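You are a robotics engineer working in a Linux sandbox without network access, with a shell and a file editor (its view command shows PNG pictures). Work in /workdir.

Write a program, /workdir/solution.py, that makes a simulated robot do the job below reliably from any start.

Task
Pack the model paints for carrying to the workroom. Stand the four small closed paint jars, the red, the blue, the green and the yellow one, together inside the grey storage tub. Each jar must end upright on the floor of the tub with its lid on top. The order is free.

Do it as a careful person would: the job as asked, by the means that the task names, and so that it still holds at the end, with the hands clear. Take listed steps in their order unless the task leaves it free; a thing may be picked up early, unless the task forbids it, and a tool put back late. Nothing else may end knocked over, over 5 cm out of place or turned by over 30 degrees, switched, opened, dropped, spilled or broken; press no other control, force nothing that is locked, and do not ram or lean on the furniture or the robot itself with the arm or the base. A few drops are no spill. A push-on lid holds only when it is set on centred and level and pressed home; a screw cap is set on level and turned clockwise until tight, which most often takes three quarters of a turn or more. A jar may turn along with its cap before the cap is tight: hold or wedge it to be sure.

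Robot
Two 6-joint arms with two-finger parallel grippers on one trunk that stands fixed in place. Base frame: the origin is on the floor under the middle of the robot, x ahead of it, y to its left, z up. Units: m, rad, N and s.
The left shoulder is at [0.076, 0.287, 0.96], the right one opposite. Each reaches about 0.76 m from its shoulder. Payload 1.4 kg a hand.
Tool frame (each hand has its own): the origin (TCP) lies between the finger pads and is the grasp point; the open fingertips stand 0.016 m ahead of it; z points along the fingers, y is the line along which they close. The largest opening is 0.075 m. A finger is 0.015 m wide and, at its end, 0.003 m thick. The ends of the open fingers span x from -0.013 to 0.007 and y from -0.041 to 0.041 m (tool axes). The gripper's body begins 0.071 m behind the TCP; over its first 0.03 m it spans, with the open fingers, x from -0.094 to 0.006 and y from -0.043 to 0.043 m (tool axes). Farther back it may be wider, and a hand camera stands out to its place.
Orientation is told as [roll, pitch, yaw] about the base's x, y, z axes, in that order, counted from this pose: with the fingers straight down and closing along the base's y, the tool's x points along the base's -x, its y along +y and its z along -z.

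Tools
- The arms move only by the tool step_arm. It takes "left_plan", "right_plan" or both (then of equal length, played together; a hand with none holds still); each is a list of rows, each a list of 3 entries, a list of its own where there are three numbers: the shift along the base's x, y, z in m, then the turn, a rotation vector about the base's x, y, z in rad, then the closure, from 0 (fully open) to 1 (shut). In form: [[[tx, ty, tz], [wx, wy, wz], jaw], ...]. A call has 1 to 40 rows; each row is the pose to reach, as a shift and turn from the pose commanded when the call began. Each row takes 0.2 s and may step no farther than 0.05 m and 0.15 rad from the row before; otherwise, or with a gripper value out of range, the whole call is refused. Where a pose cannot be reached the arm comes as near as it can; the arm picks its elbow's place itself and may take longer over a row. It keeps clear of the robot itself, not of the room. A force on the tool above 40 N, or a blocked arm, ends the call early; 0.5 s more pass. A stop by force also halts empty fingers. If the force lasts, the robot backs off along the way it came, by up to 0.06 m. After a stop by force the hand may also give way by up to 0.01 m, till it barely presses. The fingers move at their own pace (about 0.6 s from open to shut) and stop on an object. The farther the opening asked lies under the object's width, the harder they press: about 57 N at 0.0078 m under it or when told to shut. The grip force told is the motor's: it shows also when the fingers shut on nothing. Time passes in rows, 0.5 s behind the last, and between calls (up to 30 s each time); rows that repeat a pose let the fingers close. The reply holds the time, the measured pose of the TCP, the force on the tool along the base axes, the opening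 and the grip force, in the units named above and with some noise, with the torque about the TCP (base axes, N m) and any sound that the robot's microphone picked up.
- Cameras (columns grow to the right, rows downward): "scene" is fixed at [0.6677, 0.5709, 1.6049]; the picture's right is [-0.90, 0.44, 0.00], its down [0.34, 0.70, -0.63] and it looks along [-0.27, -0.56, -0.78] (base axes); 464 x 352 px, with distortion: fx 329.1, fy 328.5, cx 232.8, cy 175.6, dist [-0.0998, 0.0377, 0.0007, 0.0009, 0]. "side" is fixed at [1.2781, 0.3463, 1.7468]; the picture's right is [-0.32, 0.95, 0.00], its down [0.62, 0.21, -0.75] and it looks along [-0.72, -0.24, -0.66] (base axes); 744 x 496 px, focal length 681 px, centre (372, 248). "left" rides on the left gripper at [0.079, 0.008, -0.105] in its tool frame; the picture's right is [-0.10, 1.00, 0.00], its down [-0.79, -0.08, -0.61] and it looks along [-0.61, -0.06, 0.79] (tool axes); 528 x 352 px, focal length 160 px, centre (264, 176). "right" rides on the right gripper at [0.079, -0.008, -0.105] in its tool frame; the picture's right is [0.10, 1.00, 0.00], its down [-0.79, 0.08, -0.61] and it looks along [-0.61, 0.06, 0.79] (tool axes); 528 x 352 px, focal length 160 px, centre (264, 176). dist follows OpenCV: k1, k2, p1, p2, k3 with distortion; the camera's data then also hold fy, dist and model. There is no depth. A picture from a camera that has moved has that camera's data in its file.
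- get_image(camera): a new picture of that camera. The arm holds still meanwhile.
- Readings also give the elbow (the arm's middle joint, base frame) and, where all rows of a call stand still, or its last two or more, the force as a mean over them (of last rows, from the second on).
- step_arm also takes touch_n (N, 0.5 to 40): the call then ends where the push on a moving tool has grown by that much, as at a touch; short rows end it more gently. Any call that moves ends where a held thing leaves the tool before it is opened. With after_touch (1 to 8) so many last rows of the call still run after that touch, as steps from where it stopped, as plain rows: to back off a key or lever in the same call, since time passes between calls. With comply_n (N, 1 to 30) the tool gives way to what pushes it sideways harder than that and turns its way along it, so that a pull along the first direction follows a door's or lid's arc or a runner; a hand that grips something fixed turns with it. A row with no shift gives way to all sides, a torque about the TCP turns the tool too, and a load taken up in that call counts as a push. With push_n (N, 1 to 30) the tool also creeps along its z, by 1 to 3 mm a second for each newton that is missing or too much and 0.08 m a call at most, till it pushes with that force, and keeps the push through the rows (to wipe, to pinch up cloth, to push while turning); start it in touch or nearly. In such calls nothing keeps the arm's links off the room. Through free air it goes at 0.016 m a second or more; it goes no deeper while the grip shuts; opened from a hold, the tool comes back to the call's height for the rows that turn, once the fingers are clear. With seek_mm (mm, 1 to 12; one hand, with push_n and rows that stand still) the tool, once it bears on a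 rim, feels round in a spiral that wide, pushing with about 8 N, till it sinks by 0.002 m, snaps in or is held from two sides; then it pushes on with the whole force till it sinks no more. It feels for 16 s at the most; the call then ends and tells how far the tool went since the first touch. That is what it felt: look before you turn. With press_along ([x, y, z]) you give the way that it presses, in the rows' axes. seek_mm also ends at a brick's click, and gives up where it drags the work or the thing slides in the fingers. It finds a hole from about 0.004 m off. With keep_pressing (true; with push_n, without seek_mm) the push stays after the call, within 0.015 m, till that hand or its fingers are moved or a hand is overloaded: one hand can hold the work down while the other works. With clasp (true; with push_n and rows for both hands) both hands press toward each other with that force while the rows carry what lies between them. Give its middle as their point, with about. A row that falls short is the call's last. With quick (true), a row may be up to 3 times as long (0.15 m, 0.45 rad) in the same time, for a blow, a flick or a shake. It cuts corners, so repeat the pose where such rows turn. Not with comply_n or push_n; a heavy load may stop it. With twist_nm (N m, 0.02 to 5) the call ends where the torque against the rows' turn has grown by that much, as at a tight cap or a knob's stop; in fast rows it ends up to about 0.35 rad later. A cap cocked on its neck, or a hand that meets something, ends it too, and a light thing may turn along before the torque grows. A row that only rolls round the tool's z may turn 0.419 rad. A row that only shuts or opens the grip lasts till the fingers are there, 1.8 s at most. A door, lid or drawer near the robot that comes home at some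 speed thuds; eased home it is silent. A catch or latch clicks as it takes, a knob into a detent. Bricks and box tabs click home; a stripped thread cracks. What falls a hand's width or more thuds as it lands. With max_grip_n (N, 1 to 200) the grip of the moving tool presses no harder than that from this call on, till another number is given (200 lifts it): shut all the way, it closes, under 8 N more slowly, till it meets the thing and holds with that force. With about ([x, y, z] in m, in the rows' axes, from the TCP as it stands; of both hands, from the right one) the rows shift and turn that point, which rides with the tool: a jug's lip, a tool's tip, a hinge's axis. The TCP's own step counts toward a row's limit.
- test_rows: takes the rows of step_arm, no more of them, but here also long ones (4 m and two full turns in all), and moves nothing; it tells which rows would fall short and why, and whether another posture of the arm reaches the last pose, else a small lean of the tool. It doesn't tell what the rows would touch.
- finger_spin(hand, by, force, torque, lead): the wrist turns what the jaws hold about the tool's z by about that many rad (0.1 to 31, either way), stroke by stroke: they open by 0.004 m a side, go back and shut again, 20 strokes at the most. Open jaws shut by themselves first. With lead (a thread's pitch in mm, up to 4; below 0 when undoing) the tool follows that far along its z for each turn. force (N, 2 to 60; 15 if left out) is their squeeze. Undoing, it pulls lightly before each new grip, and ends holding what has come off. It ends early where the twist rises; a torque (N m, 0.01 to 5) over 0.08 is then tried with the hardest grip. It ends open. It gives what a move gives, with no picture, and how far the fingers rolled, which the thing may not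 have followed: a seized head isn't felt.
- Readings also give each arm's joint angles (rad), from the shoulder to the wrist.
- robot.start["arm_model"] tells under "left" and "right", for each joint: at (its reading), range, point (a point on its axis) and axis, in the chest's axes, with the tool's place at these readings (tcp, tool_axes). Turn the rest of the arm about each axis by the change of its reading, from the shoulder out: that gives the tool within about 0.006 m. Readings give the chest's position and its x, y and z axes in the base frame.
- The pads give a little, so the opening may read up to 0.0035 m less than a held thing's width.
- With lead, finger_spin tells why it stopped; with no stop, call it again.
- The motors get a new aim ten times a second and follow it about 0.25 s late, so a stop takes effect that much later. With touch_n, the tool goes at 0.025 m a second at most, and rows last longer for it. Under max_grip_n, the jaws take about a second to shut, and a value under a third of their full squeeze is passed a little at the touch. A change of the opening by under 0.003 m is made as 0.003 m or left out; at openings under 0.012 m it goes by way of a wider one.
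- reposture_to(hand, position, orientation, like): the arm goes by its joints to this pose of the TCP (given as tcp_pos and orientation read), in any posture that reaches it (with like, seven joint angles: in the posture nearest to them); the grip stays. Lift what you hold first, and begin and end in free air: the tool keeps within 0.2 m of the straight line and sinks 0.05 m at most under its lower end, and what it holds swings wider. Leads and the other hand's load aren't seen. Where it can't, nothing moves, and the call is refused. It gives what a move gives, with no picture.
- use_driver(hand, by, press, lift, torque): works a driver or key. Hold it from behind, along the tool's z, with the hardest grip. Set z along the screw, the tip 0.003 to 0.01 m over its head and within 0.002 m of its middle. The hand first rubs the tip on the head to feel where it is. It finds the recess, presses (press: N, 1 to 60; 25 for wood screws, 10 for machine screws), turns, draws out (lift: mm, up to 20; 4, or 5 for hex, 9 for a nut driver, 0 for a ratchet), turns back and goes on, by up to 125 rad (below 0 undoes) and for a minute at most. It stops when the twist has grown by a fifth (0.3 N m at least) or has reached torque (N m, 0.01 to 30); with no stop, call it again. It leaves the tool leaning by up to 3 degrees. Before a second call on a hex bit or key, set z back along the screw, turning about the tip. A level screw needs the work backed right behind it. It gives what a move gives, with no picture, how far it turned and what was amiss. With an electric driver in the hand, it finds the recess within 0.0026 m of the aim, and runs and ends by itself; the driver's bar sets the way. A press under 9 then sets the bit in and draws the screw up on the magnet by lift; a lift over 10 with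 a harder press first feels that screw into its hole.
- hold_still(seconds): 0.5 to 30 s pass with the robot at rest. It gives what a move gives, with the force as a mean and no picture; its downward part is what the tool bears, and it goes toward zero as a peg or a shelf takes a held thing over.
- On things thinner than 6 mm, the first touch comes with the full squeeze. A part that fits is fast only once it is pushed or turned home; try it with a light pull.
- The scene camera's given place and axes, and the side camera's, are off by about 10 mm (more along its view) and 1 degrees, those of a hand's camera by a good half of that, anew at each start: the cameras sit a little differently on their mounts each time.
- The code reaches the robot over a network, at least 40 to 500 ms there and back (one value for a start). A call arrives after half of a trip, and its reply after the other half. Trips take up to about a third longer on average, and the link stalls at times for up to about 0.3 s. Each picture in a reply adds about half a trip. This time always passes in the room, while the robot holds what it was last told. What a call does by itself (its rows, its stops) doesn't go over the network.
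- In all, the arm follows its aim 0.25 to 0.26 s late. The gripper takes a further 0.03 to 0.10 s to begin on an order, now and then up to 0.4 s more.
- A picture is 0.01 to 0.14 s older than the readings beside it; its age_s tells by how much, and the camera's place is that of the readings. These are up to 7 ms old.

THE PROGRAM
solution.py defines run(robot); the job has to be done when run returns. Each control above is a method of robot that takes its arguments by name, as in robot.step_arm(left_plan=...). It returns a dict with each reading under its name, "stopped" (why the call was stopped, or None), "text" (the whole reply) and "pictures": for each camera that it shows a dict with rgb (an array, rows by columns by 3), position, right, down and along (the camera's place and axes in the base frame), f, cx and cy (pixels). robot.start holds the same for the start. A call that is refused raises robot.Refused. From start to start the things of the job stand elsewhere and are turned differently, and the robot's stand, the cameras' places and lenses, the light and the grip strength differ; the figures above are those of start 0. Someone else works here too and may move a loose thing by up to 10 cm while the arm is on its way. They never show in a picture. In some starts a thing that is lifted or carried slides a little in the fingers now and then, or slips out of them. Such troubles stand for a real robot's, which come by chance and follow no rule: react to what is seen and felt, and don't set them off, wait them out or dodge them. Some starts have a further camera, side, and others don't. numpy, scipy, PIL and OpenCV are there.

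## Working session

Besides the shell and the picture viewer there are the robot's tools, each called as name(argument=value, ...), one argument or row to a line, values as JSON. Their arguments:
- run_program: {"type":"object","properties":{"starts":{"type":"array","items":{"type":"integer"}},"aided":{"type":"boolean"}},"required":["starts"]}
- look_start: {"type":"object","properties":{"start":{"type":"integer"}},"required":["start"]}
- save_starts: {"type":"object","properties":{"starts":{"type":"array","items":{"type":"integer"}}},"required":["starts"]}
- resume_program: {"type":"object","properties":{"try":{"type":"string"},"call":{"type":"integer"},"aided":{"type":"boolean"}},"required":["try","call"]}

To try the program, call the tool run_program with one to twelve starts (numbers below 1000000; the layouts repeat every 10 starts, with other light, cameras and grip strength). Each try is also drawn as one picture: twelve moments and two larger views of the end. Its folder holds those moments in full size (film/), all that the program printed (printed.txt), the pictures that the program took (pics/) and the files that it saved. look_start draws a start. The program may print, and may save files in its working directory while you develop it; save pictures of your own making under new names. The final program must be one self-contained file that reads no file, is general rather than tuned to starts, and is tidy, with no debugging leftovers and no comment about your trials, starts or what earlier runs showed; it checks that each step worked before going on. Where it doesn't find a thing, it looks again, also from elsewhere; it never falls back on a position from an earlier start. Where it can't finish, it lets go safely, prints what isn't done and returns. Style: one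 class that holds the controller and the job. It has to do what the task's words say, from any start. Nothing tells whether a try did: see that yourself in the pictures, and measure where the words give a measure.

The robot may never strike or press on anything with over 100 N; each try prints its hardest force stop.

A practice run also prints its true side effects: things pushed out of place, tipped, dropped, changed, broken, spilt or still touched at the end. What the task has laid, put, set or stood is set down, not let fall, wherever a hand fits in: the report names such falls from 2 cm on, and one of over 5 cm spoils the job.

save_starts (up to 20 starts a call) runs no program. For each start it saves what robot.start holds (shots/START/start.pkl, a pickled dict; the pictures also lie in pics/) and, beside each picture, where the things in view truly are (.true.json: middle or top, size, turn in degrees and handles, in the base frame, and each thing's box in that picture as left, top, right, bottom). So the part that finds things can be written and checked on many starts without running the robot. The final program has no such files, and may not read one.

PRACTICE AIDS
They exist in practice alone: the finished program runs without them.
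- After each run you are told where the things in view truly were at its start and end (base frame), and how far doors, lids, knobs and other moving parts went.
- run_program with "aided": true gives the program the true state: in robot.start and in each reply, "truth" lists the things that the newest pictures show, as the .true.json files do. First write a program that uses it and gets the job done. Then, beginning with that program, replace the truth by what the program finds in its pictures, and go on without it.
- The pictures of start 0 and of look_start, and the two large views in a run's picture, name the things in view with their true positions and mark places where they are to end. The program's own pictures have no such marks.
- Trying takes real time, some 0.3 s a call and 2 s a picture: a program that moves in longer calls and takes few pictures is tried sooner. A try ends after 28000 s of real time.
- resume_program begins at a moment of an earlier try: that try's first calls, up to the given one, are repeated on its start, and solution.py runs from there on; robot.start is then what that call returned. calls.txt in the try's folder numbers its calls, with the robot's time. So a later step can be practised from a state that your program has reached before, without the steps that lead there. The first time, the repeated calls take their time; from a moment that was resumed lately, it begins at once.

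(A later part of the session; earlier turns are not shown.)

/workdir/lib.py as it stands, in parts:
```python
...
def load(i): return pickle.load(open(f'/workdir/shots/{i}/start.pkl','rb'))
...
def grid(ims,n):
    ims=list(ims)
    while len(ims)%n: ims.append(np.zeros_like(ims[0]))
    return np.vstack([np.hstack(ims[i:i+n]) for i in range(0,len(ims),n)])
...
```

```bash
cd /workdir && cat src/20_tub.py src/30_kin.py
```

```text
    # ------------------------------------------------------------------ seeing the tub

    @staticmethod
    def greyness(view):
        """+1 on grey, -1 on the warm wood of the desk, 0 where the hand is in the way."""
        if "grey" not in view.tints:
            red, _, blue = cv2.split(cv2.GaussianBlur(view.rgb.astype(np.float32), (0, 0), 0.8))
            warmth = (red - blue) / (red + blue + 10)
            view.tints["grey"] = np.clip((0.17 - warmth) / 0.13, -1, 1) * (1 - view.hidden)
        return view.tints["grey"]

    def tub_evidence(self, view, poses, errors):
        """How well tub poses (x, y, yaw, desk height) with these camera errors fit the picture.

        Gives the summed evidence along the tub's edges and the number of edge points in view.
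        """
        count = max(len(poses), len(errors))
        poses = np.broadcast_to(poses, (count, 4))
        turn = Rotation.from_euler("z", poses[:, 2:3]).as_matrix()
        origin = poses[:, None, [0, 1, 3]]
        eye = ((self.camera_poses(view, errors)[0][:, None] - origin) @ turn)[:, 0]
        normals = np.array([[1, 0, 0], [0, 1, 0], [-1, 0, 0], [0, -1, 0]])
        facing = eye @ normals.T > np.tile(TUB_HALF, 2)
        after = np.roll(facing, -1, axis=1)
        starts = np.array([[1, -1, 0], [1, 1, 0], [-1, 1, 0], [-1, -1, 0]]) * np.r_[TUB_HALF, 0]
        ends = np.roll(starts, -1, axis=0)
        posts = ends - np.sign(ends) * 0.0015

        def pixels_of(points):
            return self.project(view, origin + points @ turn.transpose(0, 2, 1), errors)

        grey, middle = self.greyness(view), 0.5 * TUB_HEIGHT * UP
        total, in_view = np.zeros(count), np.zeros(count)
        for first, last, number, shown, outline in (
                (starts + TUB_HEIGHT * UP, ends + TUB_HEIGHT * UP, 14, np.ones_like(facing), ~facing),
                (starts + 0.001 * UP, ends + 0.001 * UP, 10, facing, facing),
                (posts, posts + TUB_HEIGHT * UP, 6, facing ^ after, facing ^ after)):
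            points, further = self.along_segments(first, last, number)
            shown, outline = np.repeat(shown, number, axis=1), np.repeat(outline, number, axis=1)
            inset = TUB_WALL * np.repeat(normals, number, axis=0) * ~outline[..., None]
            pixels, further = pixels_of(points - inset), pixels_of(further - inset)
            inward = (further - pixels)[..., ::-1] * [1, -1]
            inward *= np.sign((inward * (pixels_of(points + 0.02 * (middle - points)) - pixels)).sum(-1))[..., None]
            inward /= np.linalg.norm(inward, axis=-1, keepdims=True) + 1e-9
            within, beyond = (sum(self.sample(grey, pixels + side * reach * inward) for reach in (2, 5, 11)) / 3
                              for side in (1, -1))
            colour = np.where(outline, (within - beyond) / 2, np.minimum(beyond, 0)) + np.minimum(within, 0)
            weight = shown * (1 - self.sample(view.hidden, pixels, 1.0))
            total += (weight * (self.edge_support(view, pixels, further) - 0.15 + 0.6 * colour)).sum(axis=1)
            in_view += weight.sum(axis=1)
        opening = self.combinations(np.linspace(-0.12, 0.12, 5), np.linspace(-0.08, 0.08, 4), [TUB_HEIGHT])
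        return total + 0.6 * np.minimum(self.sample(grey, pixels_of(opening)), 0).sum(axis=1), in_view

    def align(self, view, pose, doubt):
        """The camera error under which the tub, at this pose, fits best; its score and its quality per point."""
        def score(errors):
            return self.tub_evidence(view, pose[None], errors)[0] - 0.5 * (((errors - view.error) / doubt) ** 2).sum(1)

        seeds = view.error + self.random.normal(size=(1500, 6)) * doubt * self.random.uniform(0, 1.3, (1500, 1))
        error, value = self.maximise(score, seeds, 0.4 * doubt)
        evidence, in_view = self.tub_evidence(view, pose[None], error[None])
        return error, value, evidence[0] / max(in_view[0], 25)

    def search_tub(self, view, low, high):
        """The tub pose within these bounds that fits one picture best, with the camera error, and its quality."""
        poses = self.random.uniform(low, high, (12000, 4))
        values = np.concatenate([self.tub_evidence(view, part, view.error[None])[0] for part in np.split(poses, 6)])
        doubt = HAND_DOUBT if view.arm else FIXED_DOUBT

        def score(both):
            stray = np.maximum(np.maximum(low - both[:, :4], both[:, :4] - high), 0)[:, [0, 1, 3]].sum(axis=1)
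            return (self.tub_evidence(view, both[:, :4], both[:, 4:])[0] - 2000 * stray
                    - 0.5 * (((both[:, 4:] - view.error) / doubt) ** 2).sum(axis=1))

        fits = []
        for _ in range(3):
            best = poses[values.argmax()]
            alike = (np.hypot(*(poses - best)[:, :2].T) < 0.1) & (np.abs(np.sin(poses[:, 2] - best[2])) < 0.5)
            seeds = poses[np.argsort(-np.where(alike, values, -np.inf))[:20]]
            spread = np.r_[0.015, 0.015, 0.12, 0.05 * (high[3] - low[3]), 0.5 * doubt]
            fits.append(self.maximise(score, np.c_[seeds, np.tile(view.error, (20, 1))], spread, rounds=22))
            values[alike] = -np.inf
        both = max(fits, key=lambda fit: fit[1])[0]
        evidence, in_view = self.tub_evidence(view, both[None, :4], both[None, 4:])
        return SimpleNamespace(view=view, pose=both[:4], error=both[4:], doubt=doubt,
                               quality=evidence[0] / max(in_view[0], 45))

    def error_for(self, fit, pose):
        """The camera error that explains the same picture if the tub stands at another pose."""
        turn = Rotation.from_euler("z", self.wrap(2 * (pose[2] - fit.pose[2])) / 2)
        pivot = turn.apply(fit.view.pivot + fit.error[3:] - fit.pose[[0, 1, 3]]) + pose[[0, 1, 3]]
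        return np.r_[(turn * Rotation.from_rotvec(fit.error[:3])).as_rotvec(), pivot - fit.view.pivot]

    def adopt_error(self, view, error):
        view.error = error
        if view.arm:
            view.arm.error = error
        else:
            self.camera_errors[view.name] = error

    def find_tub(self, views):
        """Sets the tub's pose and the desk's height from the pictures that agree on them."""
        heights = DESK_RANGE if self.desk is None else (self.desk - 0.01, self.desk + 0.01)
        low, high = np.array([0.25, -0.35, 0, heights[0]]), np.array([0.8, 0.35, np.pi, heights[1]])
        fits = [fit for fit in (self.search_tub(view, low, high) for view in views) if fit.quality > 0.35]
        groups = [[fit for fit in fits if np.linalg.norm(self.error_for(fit, lead.pose) / fit.doubt) < 8]
                  for lead in fits]
        group = max(groups, key=lambda members: sum(fit.quality for fit in members), default=[])
        if sum(fit.quality for fit in group) < 0.9:
            return False
        pose = least_squares(lambda pose: np.concatenate([self.error_for(fit, pose) / fit.doubt for fit in group]),
                             group[0].pose, x_scale=0.01, loss="soft_l1", f_scale=2).x
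        self.tub, self.desk = pose[:3], pose[3]
        for fit in group:
            self.adopt_error(fit.view, self.error_for(fit, pose))
        for view in views:
            self.anchor(view, 0.7)
        return True

    def anchor(self, view, looseness=1.0):
        """Corrects the pose of a picture, and of the hand that took it, by the tub. Tells how well that fits."""
        doubt = looseness * (HAND_DOUBT if view.arm else FIXED_DOUBT)
        error, _, quality = self.align(view, np.r_[self.tub, self.desk], doubt)
        if quality > 0.35:
            self.adopt_error(view, error)
        return quality

    # ------------------------------------------------------------------ kinematics

    @staticmethod
    def attitude(yaw, pitch=0.0, roll=0.0):
        """Tool axes for a heading, a forward lean of the fingers and a sideways lean."""
        angles = np.stack(np.broadcast_arrays(yaw, roll, -np.asarray(pitch)), axis=-1)
        return Rotation.from_euler("ZXY", angles).as_matrix() @ FINGERS_DOWN

    @staticmethod
    def wrap(angle):
        return (angle + np.pi) % (2 * np.pi) - np.pi

    def build_arm(self, name):
        """Link lengths and joint limits of one arm, from the robot's own model."""
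        model = self.state["arm_model"][name]
        chest = np.array(self.state["chest position"])
        point = np.array(model["point"]) + chest
        tcp, axes = np.array(model["tcp"]) + chest, np.array(model["tool_axes"]).T
        wrist = point[6] + axes[:, 2] * ((point[5] - point[6]) @ axes[:, 2])
        arm = SimpleNamespace(
            name=name, side=np.sign(point[0, 1]), base=point[0, :2],
            shoulder=(np.linalg.norm((point[1] - point[0])[:2]), point[1, 2]),
            upper=np.linalg.norm(point[3] - point[1]), fore=np.linalg.norm(point[4] - point[3]),
            neck=np.linalg.norm(wrist - point[4]), wrist=(wrist - tcp) @ axes,
            gap=FULL_GAP, mount=np.zeros(3), error=np.zeros(6))
        used = [1, 3, 4, 5, 6]
        limits = np.array(model["range"])[used]
        offset = self.solve_arm(arm, tcp[None], axes[None])[0] - np.array(model["at"])[used]
        arm.limits = limits + offset[:, None]
        arm.limits[3:] = limits[3:] - limits[3:].mean(axis=1, keepdims=True)
        arm.limits[1, 0] = 0.25  # never stretch the elbow straight
        return arm

    @staticmethod
    def solve_arm(arm, points, axes):
        """Shoulder, elbow and wrist angles for many tool poses. Out of reach, the elbow's is negative."""
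        wrist = points + axes @ arm.wrist
        flat = wrist[:, :2] - arm.base
        radius = np.linalg.norm(flat, axis=1)
        out = np.c_[flat / radius[:, None], np.zeros(len(flat))]
        fingers = axes[:, :, 2]
        pitch = np.arctan2((fingers * out).sum(1), -fingers[:, 2])
        swing = np.arcsin(np.clip(fingers[:, 1] * out[:, 0] - fingers[:, 0] * out[:, 1], -1, 1))
        back = -out * np.cos(pitch)[:, None] - UP * np.sin(pitch)[:, None]
        roll = np.arctan2((axes[:, :, 1] * back).sum(1), (axes[:, :, 0] * back).sum(1))
        ahead = radius - arm.neck * np.sin(pitch) - arm.shoulder[0]
        above = wrist[:, 2] + arm.neck * np.cos(pitch) - arm.shoulder[1]
        cosine = (ahead ** 2 + above ** 2 - arm.upper ** 2 - arm.fore ** 2) / (2 * arm.upper * arm.fore)
        elbow = np.arccos(np.clip(cosine, -1, 1)) - np.maximum(cosine - 1, 0)
        shoulder = np.arctan2(ahead, above) - np.arctan2(
            arm.fore * np.sin(elbow), arm.upper + arm.fore * np.cos(elbow))
        return np.c_[shoulder, elbow, np.pi - pitch - shoulder - elbow, swing, roll]

    def joint_room(self, arm, points, axes):
        """How far the joint nearest to its end is from it, for many tool poses."""
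        angles = self.solve_arm(arm, points, axes)
        return np.minimum(angles - arm.limits[:, 0], arm.limits[:, 1] - angles).min(axis=1)

    @staticmethod
    def bearing(arm, points):
        return np.arctan2(points[..., 1] - arm.base[1], points[..., 0] - arm.base[0])

    def eased(self, arm, points, axes):
        """Leans each pose outward just as far as the arm needs to reach it; tells which it reaches."""
        bearing = self.bearing(arm, points)
        hinge = np.c_[np.sin(bearing), -np.cos(bearing), np.zeros(len(points))]
        notch = Rotation.from_rotvec(0.02 * hinge).as_matrix()
        result, short = axes.copy(), np.arange(len(points))
        for _ in range(55):
            short = short[self.joint_room(arm, points[short], result[short]) < JOINT_MARGIN]
            if not len(short):
                break
            result[short] = notch[short] @ result[short]
        result[short] = axes[short]
        return result, ~np.isin(np.arange(len(points)), short)
```

```bash
cd /workdir && cat src/40_plan.py && cat aided.py
```

```text
    # ------------------------------------------------------------------ planning

    @staticmethod
    def hand_shape(arm, gap):
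        """Balls (centres in the tool frame, radii) that cover the fingers, the body and the camera."""
        half = gap / 2
        mirrored = [
            ((0.004, half + 0.001, 0.014), (0.007, half + 0.004, -0.015), 3, 0.002),
            ((0.007, half + 0.004, -0.015), (0.009, half + 0.019, -0.058), 4, 0.002),
            ((-0.010, half + 0.001, 0.014), (-0.080, half + 0.003, -0.055), 6, 0.002),
            ((0.009, half + 0.018, -0.064), (-0.085, half + 0.018, -0.060), 6, 0.004),
            ((-0.088, half + 0.018, -0.062), (-0.088, 0.010, -0.062), 3, 0.006),
            ((0.004, 0.041, -0.073), (-0.092, 0.041, -0.073), 3, 0.002)]
        single = [
            ((-0.010, 0.0, -0.112), (0.079, 0.008 * arm.side, -0.112), 7, 0.006),
            ((0.086, 0.008 * arm.side, -0.114), (0.086, 0.008 * arm.side, -0.114), 1, 0.018),
            ((-0.044, 0.0, -0.110), (-0.044, 0.0, -0.190), 4, 0.034)]
        runs = [(np.linspace(a, b, n) * [1, s, 1], r) for a, b, n, r in mirrored for s in (1, -1)]
        runs += [(np.linspace(a, b, n), r) for a, b, n, r in single]
        centres = np.vstack([points for points, _ in runs])
        radii = np.concatenate([np.full(len(points), r) for points, r in runs])
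        return centres, radii + 0.04 * np.linalg.norm(centres, axis=1)

    def to_tub(self, points):
        """Level coordinates along and across the tub."""
        x, y, yaw = self.tub
        return (points[..., :2] - [x, y]) @ np.array([[np.cos(yaw), -np.sin(yaw)], [np.sin(yaw), np.cos(yaw)]])

    @staticmethod
    def box_distance(first, second):
        return np.hypot(np.maximum(first, 0), np.maximum(second, 0)) + np.minimum(np.maximum(first, second), 0)

    def outside_tub(self, points):
        """Level distance from the tub's outer wall; negative within it."""
        beyond = np.abs(self.to_tub(points)) - TUB_HALF
        return self.box_distance(beyond[..., 0], beyond[..., 1])

    def ground(self, points):
        return self.desk + TUB_FLOOR * (self.outside_tub(points) < 0)

    def clearance(self, arm, grips, axes, gap, others):
        """Least distance of the hand from the tub's walls, the ground and other jars, for many poses."""
        centres, radii = self.hand_shape(arm, gap)
        balls = grips[:, None] + (centres - PAD) @ axes.transpose(0, 2, 1)
        level = self.outside_tub(balls)
        level = np.where((self.outside_tub(grips) < 0)[:, None], -level - TUB_WALL, level)
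        room = self.box_distance(level, balls[..., 2] - self.desk - TUB_HEIGHT)
        over_ground = balls[..., 2] - self.ground(grips)[:, None]
        room = np.minimum(room, np.where(centres[:, 2] > -0.03, np.inf, over_ground))
        for jar in others:
            offset = balls - jar.centre
            along = offset @ jar.axis
            across = np.sqrt(np.maximum((offset ** 2).sum(-1) - along ** 2, 0))
            room = np.minimum(room, self.box_distance(across - JAR_RADIUS, np.abs(along) - JAR_HEIGHT / 2))
        return (room - radii).min(axis=1)

    def grip_costs(self, arm, grips, angles, gap, others, base_cost=0.0):
        """Cost of coming straight down to each grip point with its (yaw, pitch, roll)."""
        axes = self.attitude(*angles.T)
        joint_room = self.joint_room(arm, grips - axes @ PAD, axes)
        turn = self.wrap(angles[:, 0] - self.bearing(arm, grips))
        cost = (base_cost + 4 * np.exp(-np.maximum(joint_room, 0) / 0.06)
                + 0.15 * turn ** 2 + 3 * angles[:, 1] ** 2 + 35 * angles[:, 2] ** 2)
        live = np.flatnonzero((joint_room > JOINT_MARGIN) & np.isfinite(cost))
        room = np.full(len(grips), np.inf)
        for rise in (0.0, 0.02, 0.045, 0.07, 0.1):
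            if not len(live):
                break
            points = grips[live] + rise * UP
            leaning, reached = self.eased(arm, points - axes[live] @ PAD, axes[live])
            room[live] = np.minimum(room[live], self.clearance(arm, points, leaning, gap, others))
            live = live[reached & (room[live] > -0.002)]
            if rise == 0:
                live = self.cheapest(live, cost[live] + 10 * np.exp(-room[live] / 0.008), angles[live, 1], 500)
        total = np.full(len(grips), np.inf)
        total[live] = cost[live] + 10 * np.exp(-room[live] / 0.008)
        return total

    @staticmethod
    def cheapest(index, cost, group, count):
        """The `count` cheapest entries of `index` in each group."""
        order = np.lexsort((cost, group))
        rank = np.arange(len(order)) - np.searchsorted(group[order], group[order])
        return index[order[rank < count]]

    @staticmethod
    def combinations(*values):
        return np.stack(np.meshgrid(*values, indexing="ij"), axis=-1).reshape(-1, len(values))

    def options(self, arm, grips, angles, gap, others, base_cost=0.0):
        """The feasible ones among many grips, whose yaw is given relative to the arm's bearing."""
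        angles = np.radians(angles)
        angles[:, 0] += self.bearing(arm, grips)
        cost = self.grip_costs(arm, grips, angles, gap, others, base_cost)
        good = np.isfinite(cost)
        return SimpleNamespace(grips=grips[good], angles=angles[good], cost=cost[good])

    def pick_options(self, arm, jar):
        """Ways to grip a standing jar."""
        angles = self.combinations(np.arange(-110, 111, 5), PITCHES, [-10, -5, 0, 5, 10])
        grips = np.tile(jar.centre + (GRIP_HEIGHT - JAR_HEIGHT / 2) * UP, (len(angles), 1))
        return self.options(arm, grips, angles, PICK_GAP, self.others(jar))

    def others(self, jar):
        return [other for other in self.jars.values() if other.colour != jar.colour]

    @staticmethod
    def crowding(spots, neighbours):
        """Cost of standing a jar at each spot for its nearness to these neighbours."""
        distance = np.linalg.norm(spots[:, None, :2] - np.reshape(neighbours, (-1, 3))[:, :2], axis=-1)
        return np.exp((0.062 - distance) / 0.011).sum(axis=1)

    def tub_spots(self):
        x, y, yaw = self.tub
        local = self.combinations(np.linspace(-0.105, 0.105, 13), np.linspace(-0.066, 0.066, 9), [0.0])
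        return Rotation.from_euler("z", yaw).apply(local) + [x, y, self.desk + TUB_FLOOR + GRIP_HEIGHT]

    def place_options(self, arm, spots, pitches, others, reserved=()):
        """Ways to stand a jar at one of the spots."""
        crowding = self.crowding(spots, [jar.centre for jar in others] + list(reserved))
        table = self.combinations(np.arange(len(spots)), np.arange(-105, 106, 15), pitches, [-6, 0, 6])
        index = table[:, 0].astype(int)
        return self.options(arm, spots[index], table[:, 1:], RELEASE_GAP, others, crowding[index])

    @staticmethod
    def pair_up(picks, places):
        """For each way to set down, the best way to pick up and their joint cost: both must lean alike."""
        best = PaintPacker.cheapest(np.arange(len(picks.cost)), picks.cost, picks.angles[:, 1], 1)
        mismatch = places.angles[:, 1, None] - picks.angles[best, 1]
        total = places.cost[:, None] + picks.cost[best] + np.where(np.abs(mismatch) < 0.18, 35 * mismatch ** 2, 1e3)
        return best[total.argmin(axis=1)], total.min(axis=1)

    def share_out(self, waiting):
        """Gives each waiting jar an arm, a way to grip it and a spot, so that all fit into the tub."""
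        spots = self.tub_spots()
        packed = [jar for jar in self.jars.values() if jar.colour not in [w.colour for w in waiting]]
        costs, plans, places = np.full((len(waiting), len(spots)), 100.0), {}, {}
        for row, jar in enumerate(waiting):
            for arm in self.arms:
                if jar.centre[1] * arm.side < -0.15:
                    continue
                if arm.name not in places:
                    places[arm.name] = self.place_options(arm, spots, PITCHES, packed)
                picks, ways = self.pick_options(arm, jar), places[arm.name]
                if not len(picks.cost) or not len(ways.cost):
                    continue
                pick, total = self.pair_up(picks, ways)
                spot = np.linalg.norm(ways.grips[:, None] - spots, axis=-1).argmin(axis=1)
                for way in self.cheapest(np.arange(len(total)), total, spot, 1):
                    if total[way] < costs[row, spot[way]]:
                        costs[row, spot[way]] = total[way]
                        plans[row, spot[way]] = SimpleNamespace(
                            jar=jar, arm=arm, angles=picks.angles[pick[way]], pick_cost=picks.cost[pick[way]],
                            spot=spots[spot[way]], spot_angles=ways.angles[way], cost=total[way])
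        near = np.stack([self.crowding(spots, spot) for spot in spots])
        chosen, total = np.zeros((1, 0), int), np.zeros(1)
        for row in range(len(waiting)):
            grown = total[:, None] + costs[row] + near[chosen].sum(axis=1)
            old, new = np.unravel_index(np.argsort(grown, axis=None)[:4000], grown.shape)
            chosen, total = np.c_[chosen[old], new], grown[old, new]
        return [plans[key] for key in enumerate(chosen[0]) if key in plans]

    def __init__(self, robot):
        self.robot=robot; self.state=robot.start; self.log=[]
        self.arms=[self.build_arm(n) for n in ARMS]
        for a in self.arms: a.angles=np.zeros(3); a.cmd=self.pose(a)
        self.desk=.756; self.take(robot.start['truth'])
    def take(self,T):
        P=[t for t in T if t['name']=='paint pot']
        if len(P)==4: 
            new={c:SimpleNamespace(colour=c,centre=np.array(t['centre']),axis=UP,tilt=t['tilt']) for c,t in zip(COLOURS,P)}
            for c in new:
                if hasattr(self,'jars') and np.linalg.norm(new[c].centre-self.jars[c].centre)>.01 and c!=getattr(self,'held',None): print('MOVED',self.state['clock'],c,self.jars[c].centre,new[c].centre,new[c].tilt)
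            self.jars=new
        else: print('pots',len(P))
        for t in T:
            if t['name']=='storage tub':
                n=np.r_[t['centre'][:2],np.radians(t['yaw'])]
                if hasattr(self,'tub') and np.abs(n-self.tub).max()>.003: print('TUB MOVED',self.state['clock'],self.tub,n)
                self.tub=n
    def pic(self,c,tag):
        o=self.robot.get_image(camera=c); self.log.append((tag,c,o,self.state)); self.take(o['truth'])
    def pose(self,arm):
        R=Rotation.from_euler('xyz',self.state[arm.name+'_orientation']).as_matrix()@FINGERS_DOWN
        return np.array(self.state[arm.name+'_tcp_pos']),R
    def pads(self,arm):
        p,R=self.pose(arm); return p+R@PAD
    def send(self,arm,rows,**kw):
        self.state=s=self.robot.step_arm(**{arm.name+'_plan':[[list(map(float,r[:3])),list(map(float,r[3:])),float(np.clip(1-arm.gap/FULL_GAP,0,1))] for r in rows]},**kw)
        ex=[l for l in s['text'].split('\n') if not l.startswith(('left_','right_','chest','clock','left joints','right joints'))]
        if s['stopped'] or ex: print('  !!',s['clock'],s['stopped'],ex)
        r=np.array(rows[-1],float); arm.cmd=(arm.cmd[0]+r[:3],Rotation.from_rotvec(r[3:]).as_matrix()@arm.cmd[1])
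        if s['stopped'] or 'out of reach' in s['text']: arm.cmd=self.pose(arm)
        return not s['stopped']
    def move(self,arm,point,angles=None,step=0.03,**kw):
        start=arm.cmd[0]+arm.cmd[1]@PAD; point=np.asarray(point,float); angles=arm.angles if angles is None else np.asarray(angles,float)
        f=np.linspace(0,1,61)[1:,None]
        pts=start+f*(point-start); ax=self.attitude(*(arm.angles+f*(angles-arm.angles)).T)
        ax,ok=self.eased(arm,pts-ax@PAD,ax); pts=pts-ax@PAD
        p0,R0=arm.cmd; pts=np.vstack([p0,pts]); rot=Rotation.from_matrix(np.concatenate([R0[None],ax]))
        eff=np.r_[0,np.cumsum(np.maximum(np.linalg.norm(np.diff(pts,axis=0),axis=1)/step,(rot[1:]*rot[:-1].inv()).magnitude()/.13)+1e-6)]
        t=np.linspace(0,eff[-1],int(np.ceil(eff[-1]))+1)[1:]
        from scipy.spatial.transform import Slerp
        rot=Slerp(eff,rot)(t); pts=np.stack([np.interp(t,eff,c) for c in pts.T],1)
        arm.angles=angles; R0=Rotation.from_matrix(R0)
        for k in range(0,len(t),22):
            P,R=pts[k:k+22],rot[k:k+22]
            if not self.send(arm,np.c_[P-p0,(R*R0.inv()).as_rotvec()],**kw): return False
            p0,R0=P[-1],R[-1]
        e1=((self.pads(arm)-point)*1000).round(1)
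        if not self.send(arm,np.zeros((1,6))): return False
        print('  mv',self.state['clock'],arm.name,point.round(3),'err',e1,np.degrees(Rotation.from_matrix(self.pose(arm)[1]@arm.cmd[1].T).as_rotvec()).round(1),((self.pads(arm)-point)*1000).round(1),'F',self.state[arm.name+'_contact_force'],self.state[arm.name+'_finger_gap'])
        return True
    def park(self,arm): arm.gap=FULL_GAP; self.move(arm,[.35,.34*arm.side,1.04],[0,.35,0])
    def job(self):
        for a in self.arms: self.park(a)
        for c in self.robot.start['pictures']: self.pic(c,'survey')
        last=None
        for it in range(9):
            W=[j for j in self.jars.values() if self.outside_tub(j.centre)>0 and j.tilt<20 and j.centre[2]>.7]
            if not W: break
            plans=self.share_out(W)
            if not plans: break
            pl=min(plans,key=lambda p:p.pick_cost-(p.arm is last)); arm=pl.arm; c=pl.jar.colour
            print('PLAN',c,arm.name,pl.jar.centre,np.degrees(pl.angles).round(),pl.spot.round(3),np.degrees(pl.spot_angles).round(),round(pl.cost,2))
            if last is not None and last is not arm: self.move(last,[.35,.34*last.side,self.desk+CARRY_HEIGHT],[0,.35,0]); self.park(last)
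            last=arm; g=pl.jar.centre+[0,0,.01]; top=self.desk+CARRY_HEIGHT; arm.gap=PICK_GAP
            moved=False
            for z,tag in((top,'above'),(g[2]+.055,'hover'),(g[2]+.035,'near'),(g[2],'down')):
                self.move(arm,np.r_[g[:2],z],pl.angles,step=.03 if z==top else .012); self.pic(arm.name,tag+':'+c)
                if np.linalg.norm(self.jars[c].centre-pl.jar.centre)>.008: moved=True;break
            if moved: self.move(arm,np.r_[g[:2],top]); continue
            self.move(arm,g)
            arm.gap=0; self.send(arm,np.zeros((2,6)),max_grip_n=GRIP_FORCE); self.held=c; self.pic(arm.name,'grip:'+c)
            ok=self.move(arm,np.r_[g[:2],top],step=.02); self.pic(arm.name,'lift:'+c); print('  jar-pads',((self.jars[c].centre-self.pads(arm))*1000).round(),self.jars[c].tilt)
            if ok:
                for z,tag in((top,'over'),(pl.spot[2]+.025,'in')):
                    ok=ok and self.move(arm,np.r_[pl.spot[:2],z],pl.spot_angles,step=.02); self.pic(arm.name,tag+':'+c); print('  jar-pads',((self.jars[c].centre-self.pads(arm))*1000).round(),self.jars[c].tilt)
            if not ok:
                print('LOST',c,self.jars[c].centre,self.jars[c].tilt); self.held=None; arm.gap=FULL_GAP; self.move(arm,np.r_[self.pads(arm)[:2],top]); self.pic(arm.name,'lost:'+c); self.pic('scene','lost:'+c); print('LOST',c,self.jars[c].centre,self.jars[c].tilt); continue
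            self.move(arm,pl.spot+[0,0,.014])
            z0=self.pads(arm)[2]; lags=[]
            for k in range(1,14):
                self.send(arm,[[0,0,-.002,0,0,0],[0,0,-.004,0,0,0]]); lag=self.pads(arm)[2]-(z0-.004*k); lags.append((round(lag*1000,1).item(),self.state[arm.name+'_contact_force'][2]))
                if lag>.007: break
            print('  lags',lags,'z-spot',round(self.pads(arm)[2]-pl.spot[2],4))
            self.send(arm,[[0,0,lag-.002,0,0,0]]); self.pic(arm.name,'set:'+c); print('  set',self.jars[c].centre,self.jars[c].tilt)
            arm.gap=RELEASE_GAP; self.send(arm,np.zeros((2,6))); self.pic(arm.name,'rel:'+c); self.held=None
            self.move(arm,np.r_[self.pads(arm)[:2],top],step=.015); self.pic(arm.name,'up:'+c)
        self.move(last,[.35,.34*last.side,self.desk+CARRY_HEIGHT],[0,.35,0]); self.park(last)
        for c in self.robot.start['pictures']: self.pic(c,'final')

def run(robot):
    import pickle,io,contextlib
    c=PaintPacker(robot); f=io.StringIO()
    try:
        with contextlib.redirect_stdout(f): c.job()
    finally:
        pickle.dump(c.log,open('log.pkl','wb')); open('out.txt','w').write(f.getvalue())
        print('\n'.join(l[:200] for l in f.getvalue().split('\n') if 'MOVED' in l or 'LOST' in l or '!!' in l))
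```

```bash
cd /workdir && cat dev.py lib.py e9.py e10.py e11.py
```

```text
from lib import *
import glob,os,time,sys
cv2.setNumThreads(1)
_src=''.join(open(f).read() for f in sorted(glob.glob('/workdir/src/*.py')))
open('/tmp/joined.py','w').write(_src); exec(compile(_src,'/tmp/joined.py','exec'))
def blank(state):
    c=PaintPacker.__new__(PaintPacker);c.state=state;c.arms=[c.build_arm(h) for h in ARMS];c.camera_errors={};c.random=np.random.default_rng(0);c.jars={};c.desk=.756;c.tub=None
    return c
def tub_of(T):
    for t in T:
        if t['name']=='tub': return np.r_[t['top'][:2],np.radians(t['yaw'])]
def jars_of(T): return dict(zip(COLOURS,[t for t in T if t['name']=='paint pot']))
def true_error(c,view,T):
    H,W=view.rgb.shape[:2]
    T=[t for t in T if 'box' in t and 'size' in t and 'centre' in t and t.get('tilt',9)==0 and t['box'][0]>0 and t['box'][1]>0 and t['box'][2]<W and t['box'][3]<H and t['name'] not in('desk lamp',)]
    def res(x):
        r=[x[:3]/.1,x[3:]/.01]
        for th in T:
            uv=c.project(view,corners(th),x)[0]+.5;b=np.r_[uv.min(0),uv.max(0)]-th['box']
            r.append(b if th['name']=='storage tub' else np.r_[b[0]+b[2],b[1]+b[3]]/2)
        return np.concatenate(r)
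    o=least_squares(res,np.zeros(6),loss='soft_l1',x_scale=.01);return o.x,len(T),np.abs(o.fun[6:]).mean() if T else 9
def draw_tub(c,v,im,pose,err,col):
    R=Rot.from_euler('z',pose[2]).as_matrix();s=np.array([[1,-1,0],[1,1,0],[-1,1,0],[-1,-1,0]])*[.15,.11,0];e=np.roll(s,-1,0)
    P=np.vstack([c.along_segments(a,b,n)[0] for a,b,n in((s,e,12),(s+.11*UP,e+.11*UP,30),(s,s+.11*UP,8))])@R.T+pose[[0,1,3]]
    for u,w in c.project(v,P,err)[0]:
        if 0<u<im.shape[1] and 0<w<im.shape[0]: cv2.circle(im,(int(round(u)),int(round(w))),1,col,-1)
import pickle,json,numpy as np,cv2
from scipy.spatial.transform import Rotation as Rot
from scipy.optimize import least_squares
np.set_printoptions(precision=4,suppress=True,linewidth=160)
def load(i): return pickle.load(open(f'/workdir/shots/{i}/start.pkl','rb'))
def truth(i,c): return json.load(open(f'/workdir/shots/{i}/pics/000_{c}.true.json'))['things']
def grid(ims,n):
    ims=list(ims)
    while len(ims)%n: ims.append(np.zeros_like(ims[0]))
    return np.vstack([np.hstack(ims[i:i+n]) for i in range(0,len(ims),n)])
def camR(p): return np.array([p['right'],p['down'],p['along']],float).T
def proj(p,X,R=None,t=None):
    R=camR(p) if R is None else R; t=np.array(p['position']) if t is None else t
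    q=(np.atleast_2d(X)-t)@R; x=q[:,0]/q[:,2]; y=q[:,1]/q[:,2]
    if 'dist' in p:
        k1,k2,p1,p2,k3=p['dist']; r=x*x+y*y; g=1+k1*r+k2*r*r+k3*r**3
        x,y=x*g+2*p1*x*y+p2*(r+2*x*x),y*g+p1*(r+2*y*y)+2*p2*x*y
    return np.c_[p['f']*x+p['cx'],p.get('fy',p['f'])*y+p['cy']]
def ray(p,u,v):
    K=np.array([[p['f'],0,p['cx']],[0,p.get('fy',p['f']),p['cy']],[0,0,1]])
    q=cv2.undistortPoints(np.array([[[u,v]]],float),K,np.array(p.get('dist',np.zeros(5)),float))[0,0]
    d=camR(p)@np.r_[q,1]; return d/np.linalg.norm(d)
def corners(th):
    s=np.array(th['size'])/2; R=Rot.from_euler('z',th['yaw'],degrees=True).as_matrix()
    return np.array([[a,b,c] for a in(-1,1) for b in (-1,1) for c in(-1,1)])*s@R.T+th['centre']
def tri(obs):
    A=np.zeros((3,3));b=np.zeros(3)
    for p,u,v in obs:
        d=ray(p,u,v);M=np.eye(3)-np.outer(d,d);A+=M;b+=M@p['position']
    return np.linalg.solve(A,b)
from dev import *
from multiprocessing import Pool
def go(f):
    L=pickle.load(open(f,'rb'));cal=pickle.load(open(f.replace('log','cal'),'rb'));c=blank(load(cal['n']));ims=[];out=[];E=[]
    for a,m in zip(c.arms,cal['mount']):a.mount=m
    for tag,cam,o,st in L:
        c.state=st;v=c.make_view(cam,o['pictures'][cam]);pose=np.r_[tub_of(o['truth']),.756];k=tag.split(':')[0]
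        if k in('survey','above','hover','over','up','final','lift'):
            t=time.time();x,val,q=c.align(v,pose,np.repeat([.04,.006] if v.arm else [.015,.012],3));t=time.time()-t
            out.append('%-13s %-5s %s %s %.1f %.2f %.1fs'%(tag,cam,np.degrees(x[:3]).round(1),(x[3:]*1000).round(),val,q,t))
            if v.arm and q>.3: v.arm.error=x
            im=v.rgb[:,:,::-1].copy();draw_tub(c,v,im,pose,x,(0,255,0));cv2.putText(im,tag+' %.2f'%q,(4,16),0,.6,(0,255,255),2)
            if k in('survey','above','hover','over'): ims.append(cv2.resize(im,(440,293),interpolation=cv2.INTER_AREA))
            E.append((x,q))
        else: E.append((v.error,None))
    cal['E']=E;pickle.dump(cal,open(f.replace('log','cal'),'wb'))
    cv2.imwrite(f'view/tub{cal["n"]}.png',grid(ims[:16],4));open(f'view/tub{cal["n"]}.txt','w').write('\n'.join(out))
with Pool(2) as p:p.map(go,sorted(glob.glob('runs/00[34]_*/log.pkl')))
from dev import *
from multiprocessing import Pool
def go(f):
    L=pickle.load(open(f,'rb'));cal=pickle.load(open(f.replace('log','cal'),'rb'));c=blank(load(cal['n']));c.desk=None
    for a,m in zip(c.arms,cal['mount']):a.mount=m
    V=[]
    for tag,cam,o,st in L[:3]:
        c.state=st;V.append(c.make_view(cam,o['pictures'][cam]))
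    tr=np.r_[tub_of(o['truth']),.756];F=[];orig=c.search_tub
    c.search_tub=lambda *a:(F.append(orig(*a)),F[-1])[1]
    t=time.time();ok=c.find_tub(V);d=lambda p:np.r_[(p-tr)[[0,1,3]]*1000,np.degrees(c.wrap(2*(p[2]-tr[2]))/2)].round().astype(int)
    return '%d %s %s %.1fs | '%(cal['n'],ok,d(np.r_[c.tub,c.desk]) if ok else '',time.time()-t)+' '.join('%s %.2f'%(d(x.pose),x.quality) for x in F)
with Pool(2) as p:print('\n'.join(p.map(go,sorted(glob.glob('runs/00[34]_*/log.pkl')))))
from dev import *
H={k:np.zeros((360,100)) for k in COLOURS+('bg',)}
for f in sorted(glob.glob('runs/00[34]_*/log.pkl')):
    L=pickle.load(open(f,'rb'));cal=pickle.load(open(f.replace('log','cal'),'rb'));c=blank(load(cal['n']))
    for a,m in zip(c.arms,cal['mount']):a.mount=m
    for (tag,cam,o,st),(e,q) in zip(L,cal['E']):
        if not q or q<.5: continue
        c.state=st;v=c.make_view(cam,o['pictures'][cam]);v.error=e
        hsv=cv2.cvtColor(cv2.GaussianBlur(v.rgb.astype(np.float32)/255,(0,0),.6),cv2.COLOR_RGB2HSV);near=np.zeros(hsv.shape[:2],np.uint8);ex=near.copy();M={}
        for col,t in jars_of(o['truth']).items():
            P=np.array(t['centre']);pos,ax=c.camera_poses(v,e);z=(P-pos[0])@ax[0,:,2]
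            if z<.08: continue
            r=v.focal[0]*.016/z;u=tuple(int(round(x)) for x in c.project(v,(P+[0,0,.014])[None])[0,0])
            M[col]=cv2.circle(np.zeros_like(near),u,int(r*.6),1,-1);cv2.circle(near,u,int(r*6),1,-1);cv2.circle(ex,u,int(r*2.8+2),1,-1)
        M['bg']=near&(1-ex)
        for k,m in M.items():
            x=hsv[(m>0)&(v.hidden==0)&(hsv[...,2]>.08)]
            if len(x) and (k=='bg' or np.median(x[:,1])>.25): np.add.at(H[k],((x[:,0].astype(int)+40)%360,np.clip((x[:,1]*100).astype(int),0,99)),1/len(x))
im=np.zeros((100,360,3));im[...,0]=np.clip(np.log10(H['bg'].T+1e-9)/3+1.1,0,1);im[...,2]=im[...,1]=np.clip(np.log10(sum(H[k] for k in COLOURS).T+1e-9)/2+1.1,0,1)
im=cv2.resize((im[:,:300]*255).astype(np.uint8),None,fx=5,fy=4,interpolation=0)
for h in range(-40,260,10): cv2.putText(im,str(h),((h+40)*5,396),0,.4,(255,255,255));cv2.line(im,((h+40)*5,0),((h+40)*5,400),(70,70,70))
for s in range(0,100,20): cv2.line(im,(0,s*4),(1500,s*4),(70,70,70))
cv2.imwrite('view/z.png',im)
```

```bash
cd /workdir && cat > e12.py <<'E'
from dev import *
f=sys.argv[1]; L=pickle.load(open(f'runs/{f}/log.pkl','rb'))
a,b=int(sys.argv[2]),int(sys.argv[3])
ims=[]
for tag,cam,o,st in L[a:b]:
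    im=np.ascontiguousarray(o['pictures'][cam]['rgb'][:,:,::-1]);im=cv2.resize(im,(528,352));cv2.putText(im,tag+' '+cam,(4,16),0,.6,(0,255,255),2);ims.append(im)
cv2.imwrite('view/z.png',grid(ims,3))
print(L[3][2]['truth'][:3])
E
python e12.py 004_start3 0 15
```

```text
[{'name': 'paint pot', 'centre': [0.483, -0.383, 0.78], 'size': [0.035, 0.035, 0.049], 'yaw': -32.0, 'tilt': 0, 'foot_top_z': [0.756, 0.805]}, {'name': 'tub', 'top': [0.514, -0.084, 0.76], 'size': [0.294, 0.214], 'yaw': -95.0}, {'name': 'paint pot', 'centre': [0.461, -0.283, 0.78], 'size': [0.035, 0.035, 0.049], 'yaw': -178.0, 'tilt': 0, 'foot_top_z': [0.756, 0.805]}]
```

View /workdir/view/z.png

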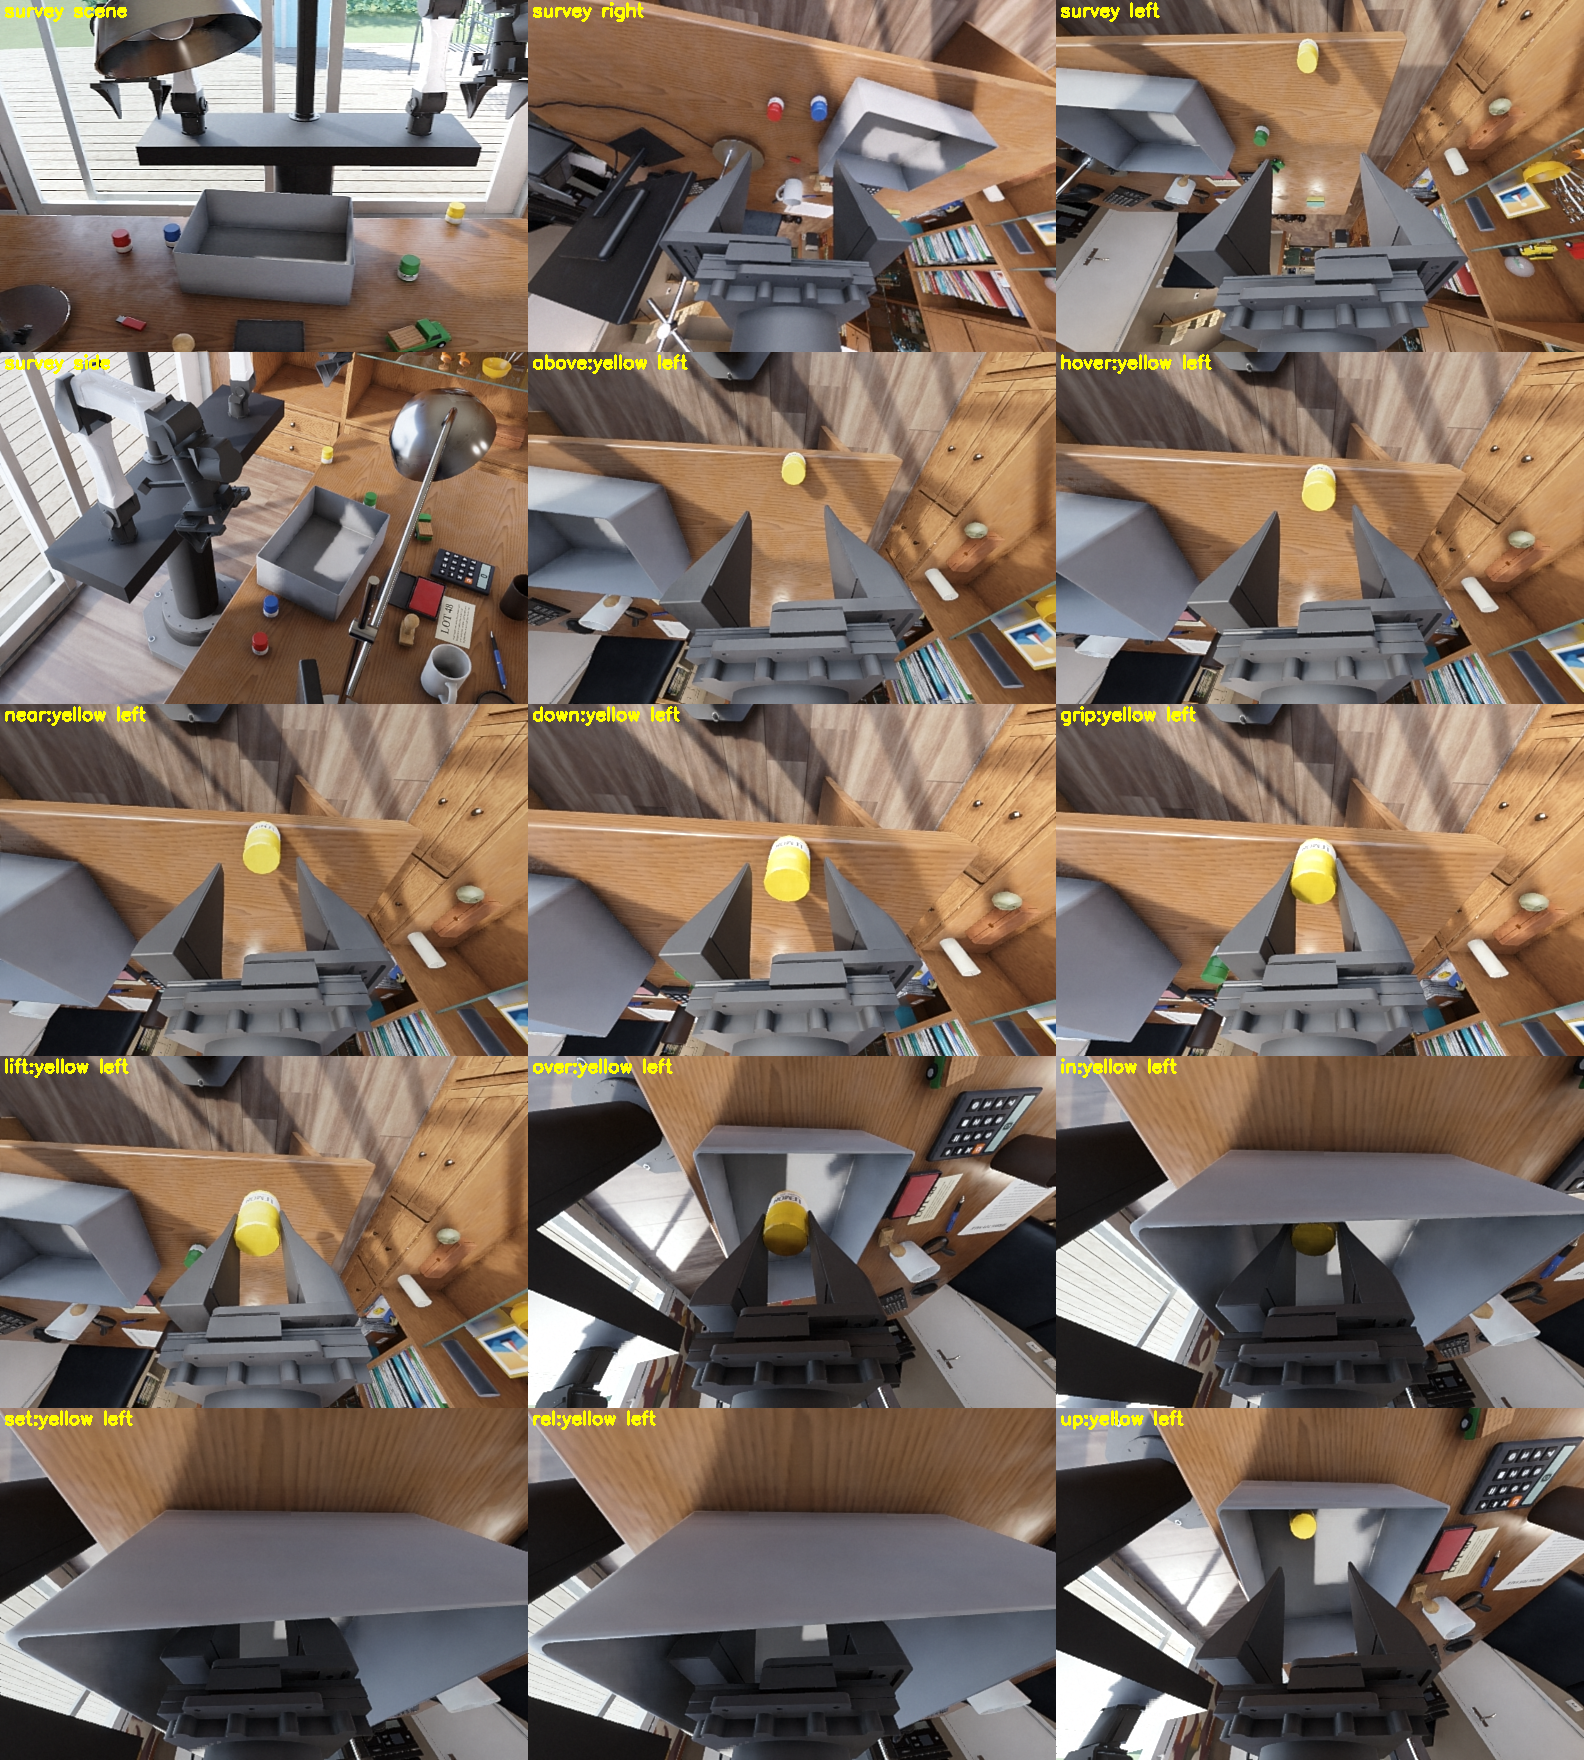

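```bash
cd /workdir && cat > e13.py <<'E'
from dev import *
ims=[]
for f in sorted(glob.glob('runs/00[34]_*/log.pkl'))[:6]:
  L=pickle.load(open(f,'rb'))
  for tag,cam,o,st in L:
    if tag.startswith('lift') and len(ims)<24:
        im=np.ascontiguousarray(o['pictures'][cam]['rgb'][115:215,224:304,::-1]);ims.append(cv2.resize(im,None,fx=2.4,fy=2.4,interpolation=cv2.INTER_CUBIC))
cv2.imwrite('view/z.png',grid(ims,8))
E
python e13.py
```

```text
(no output)
```

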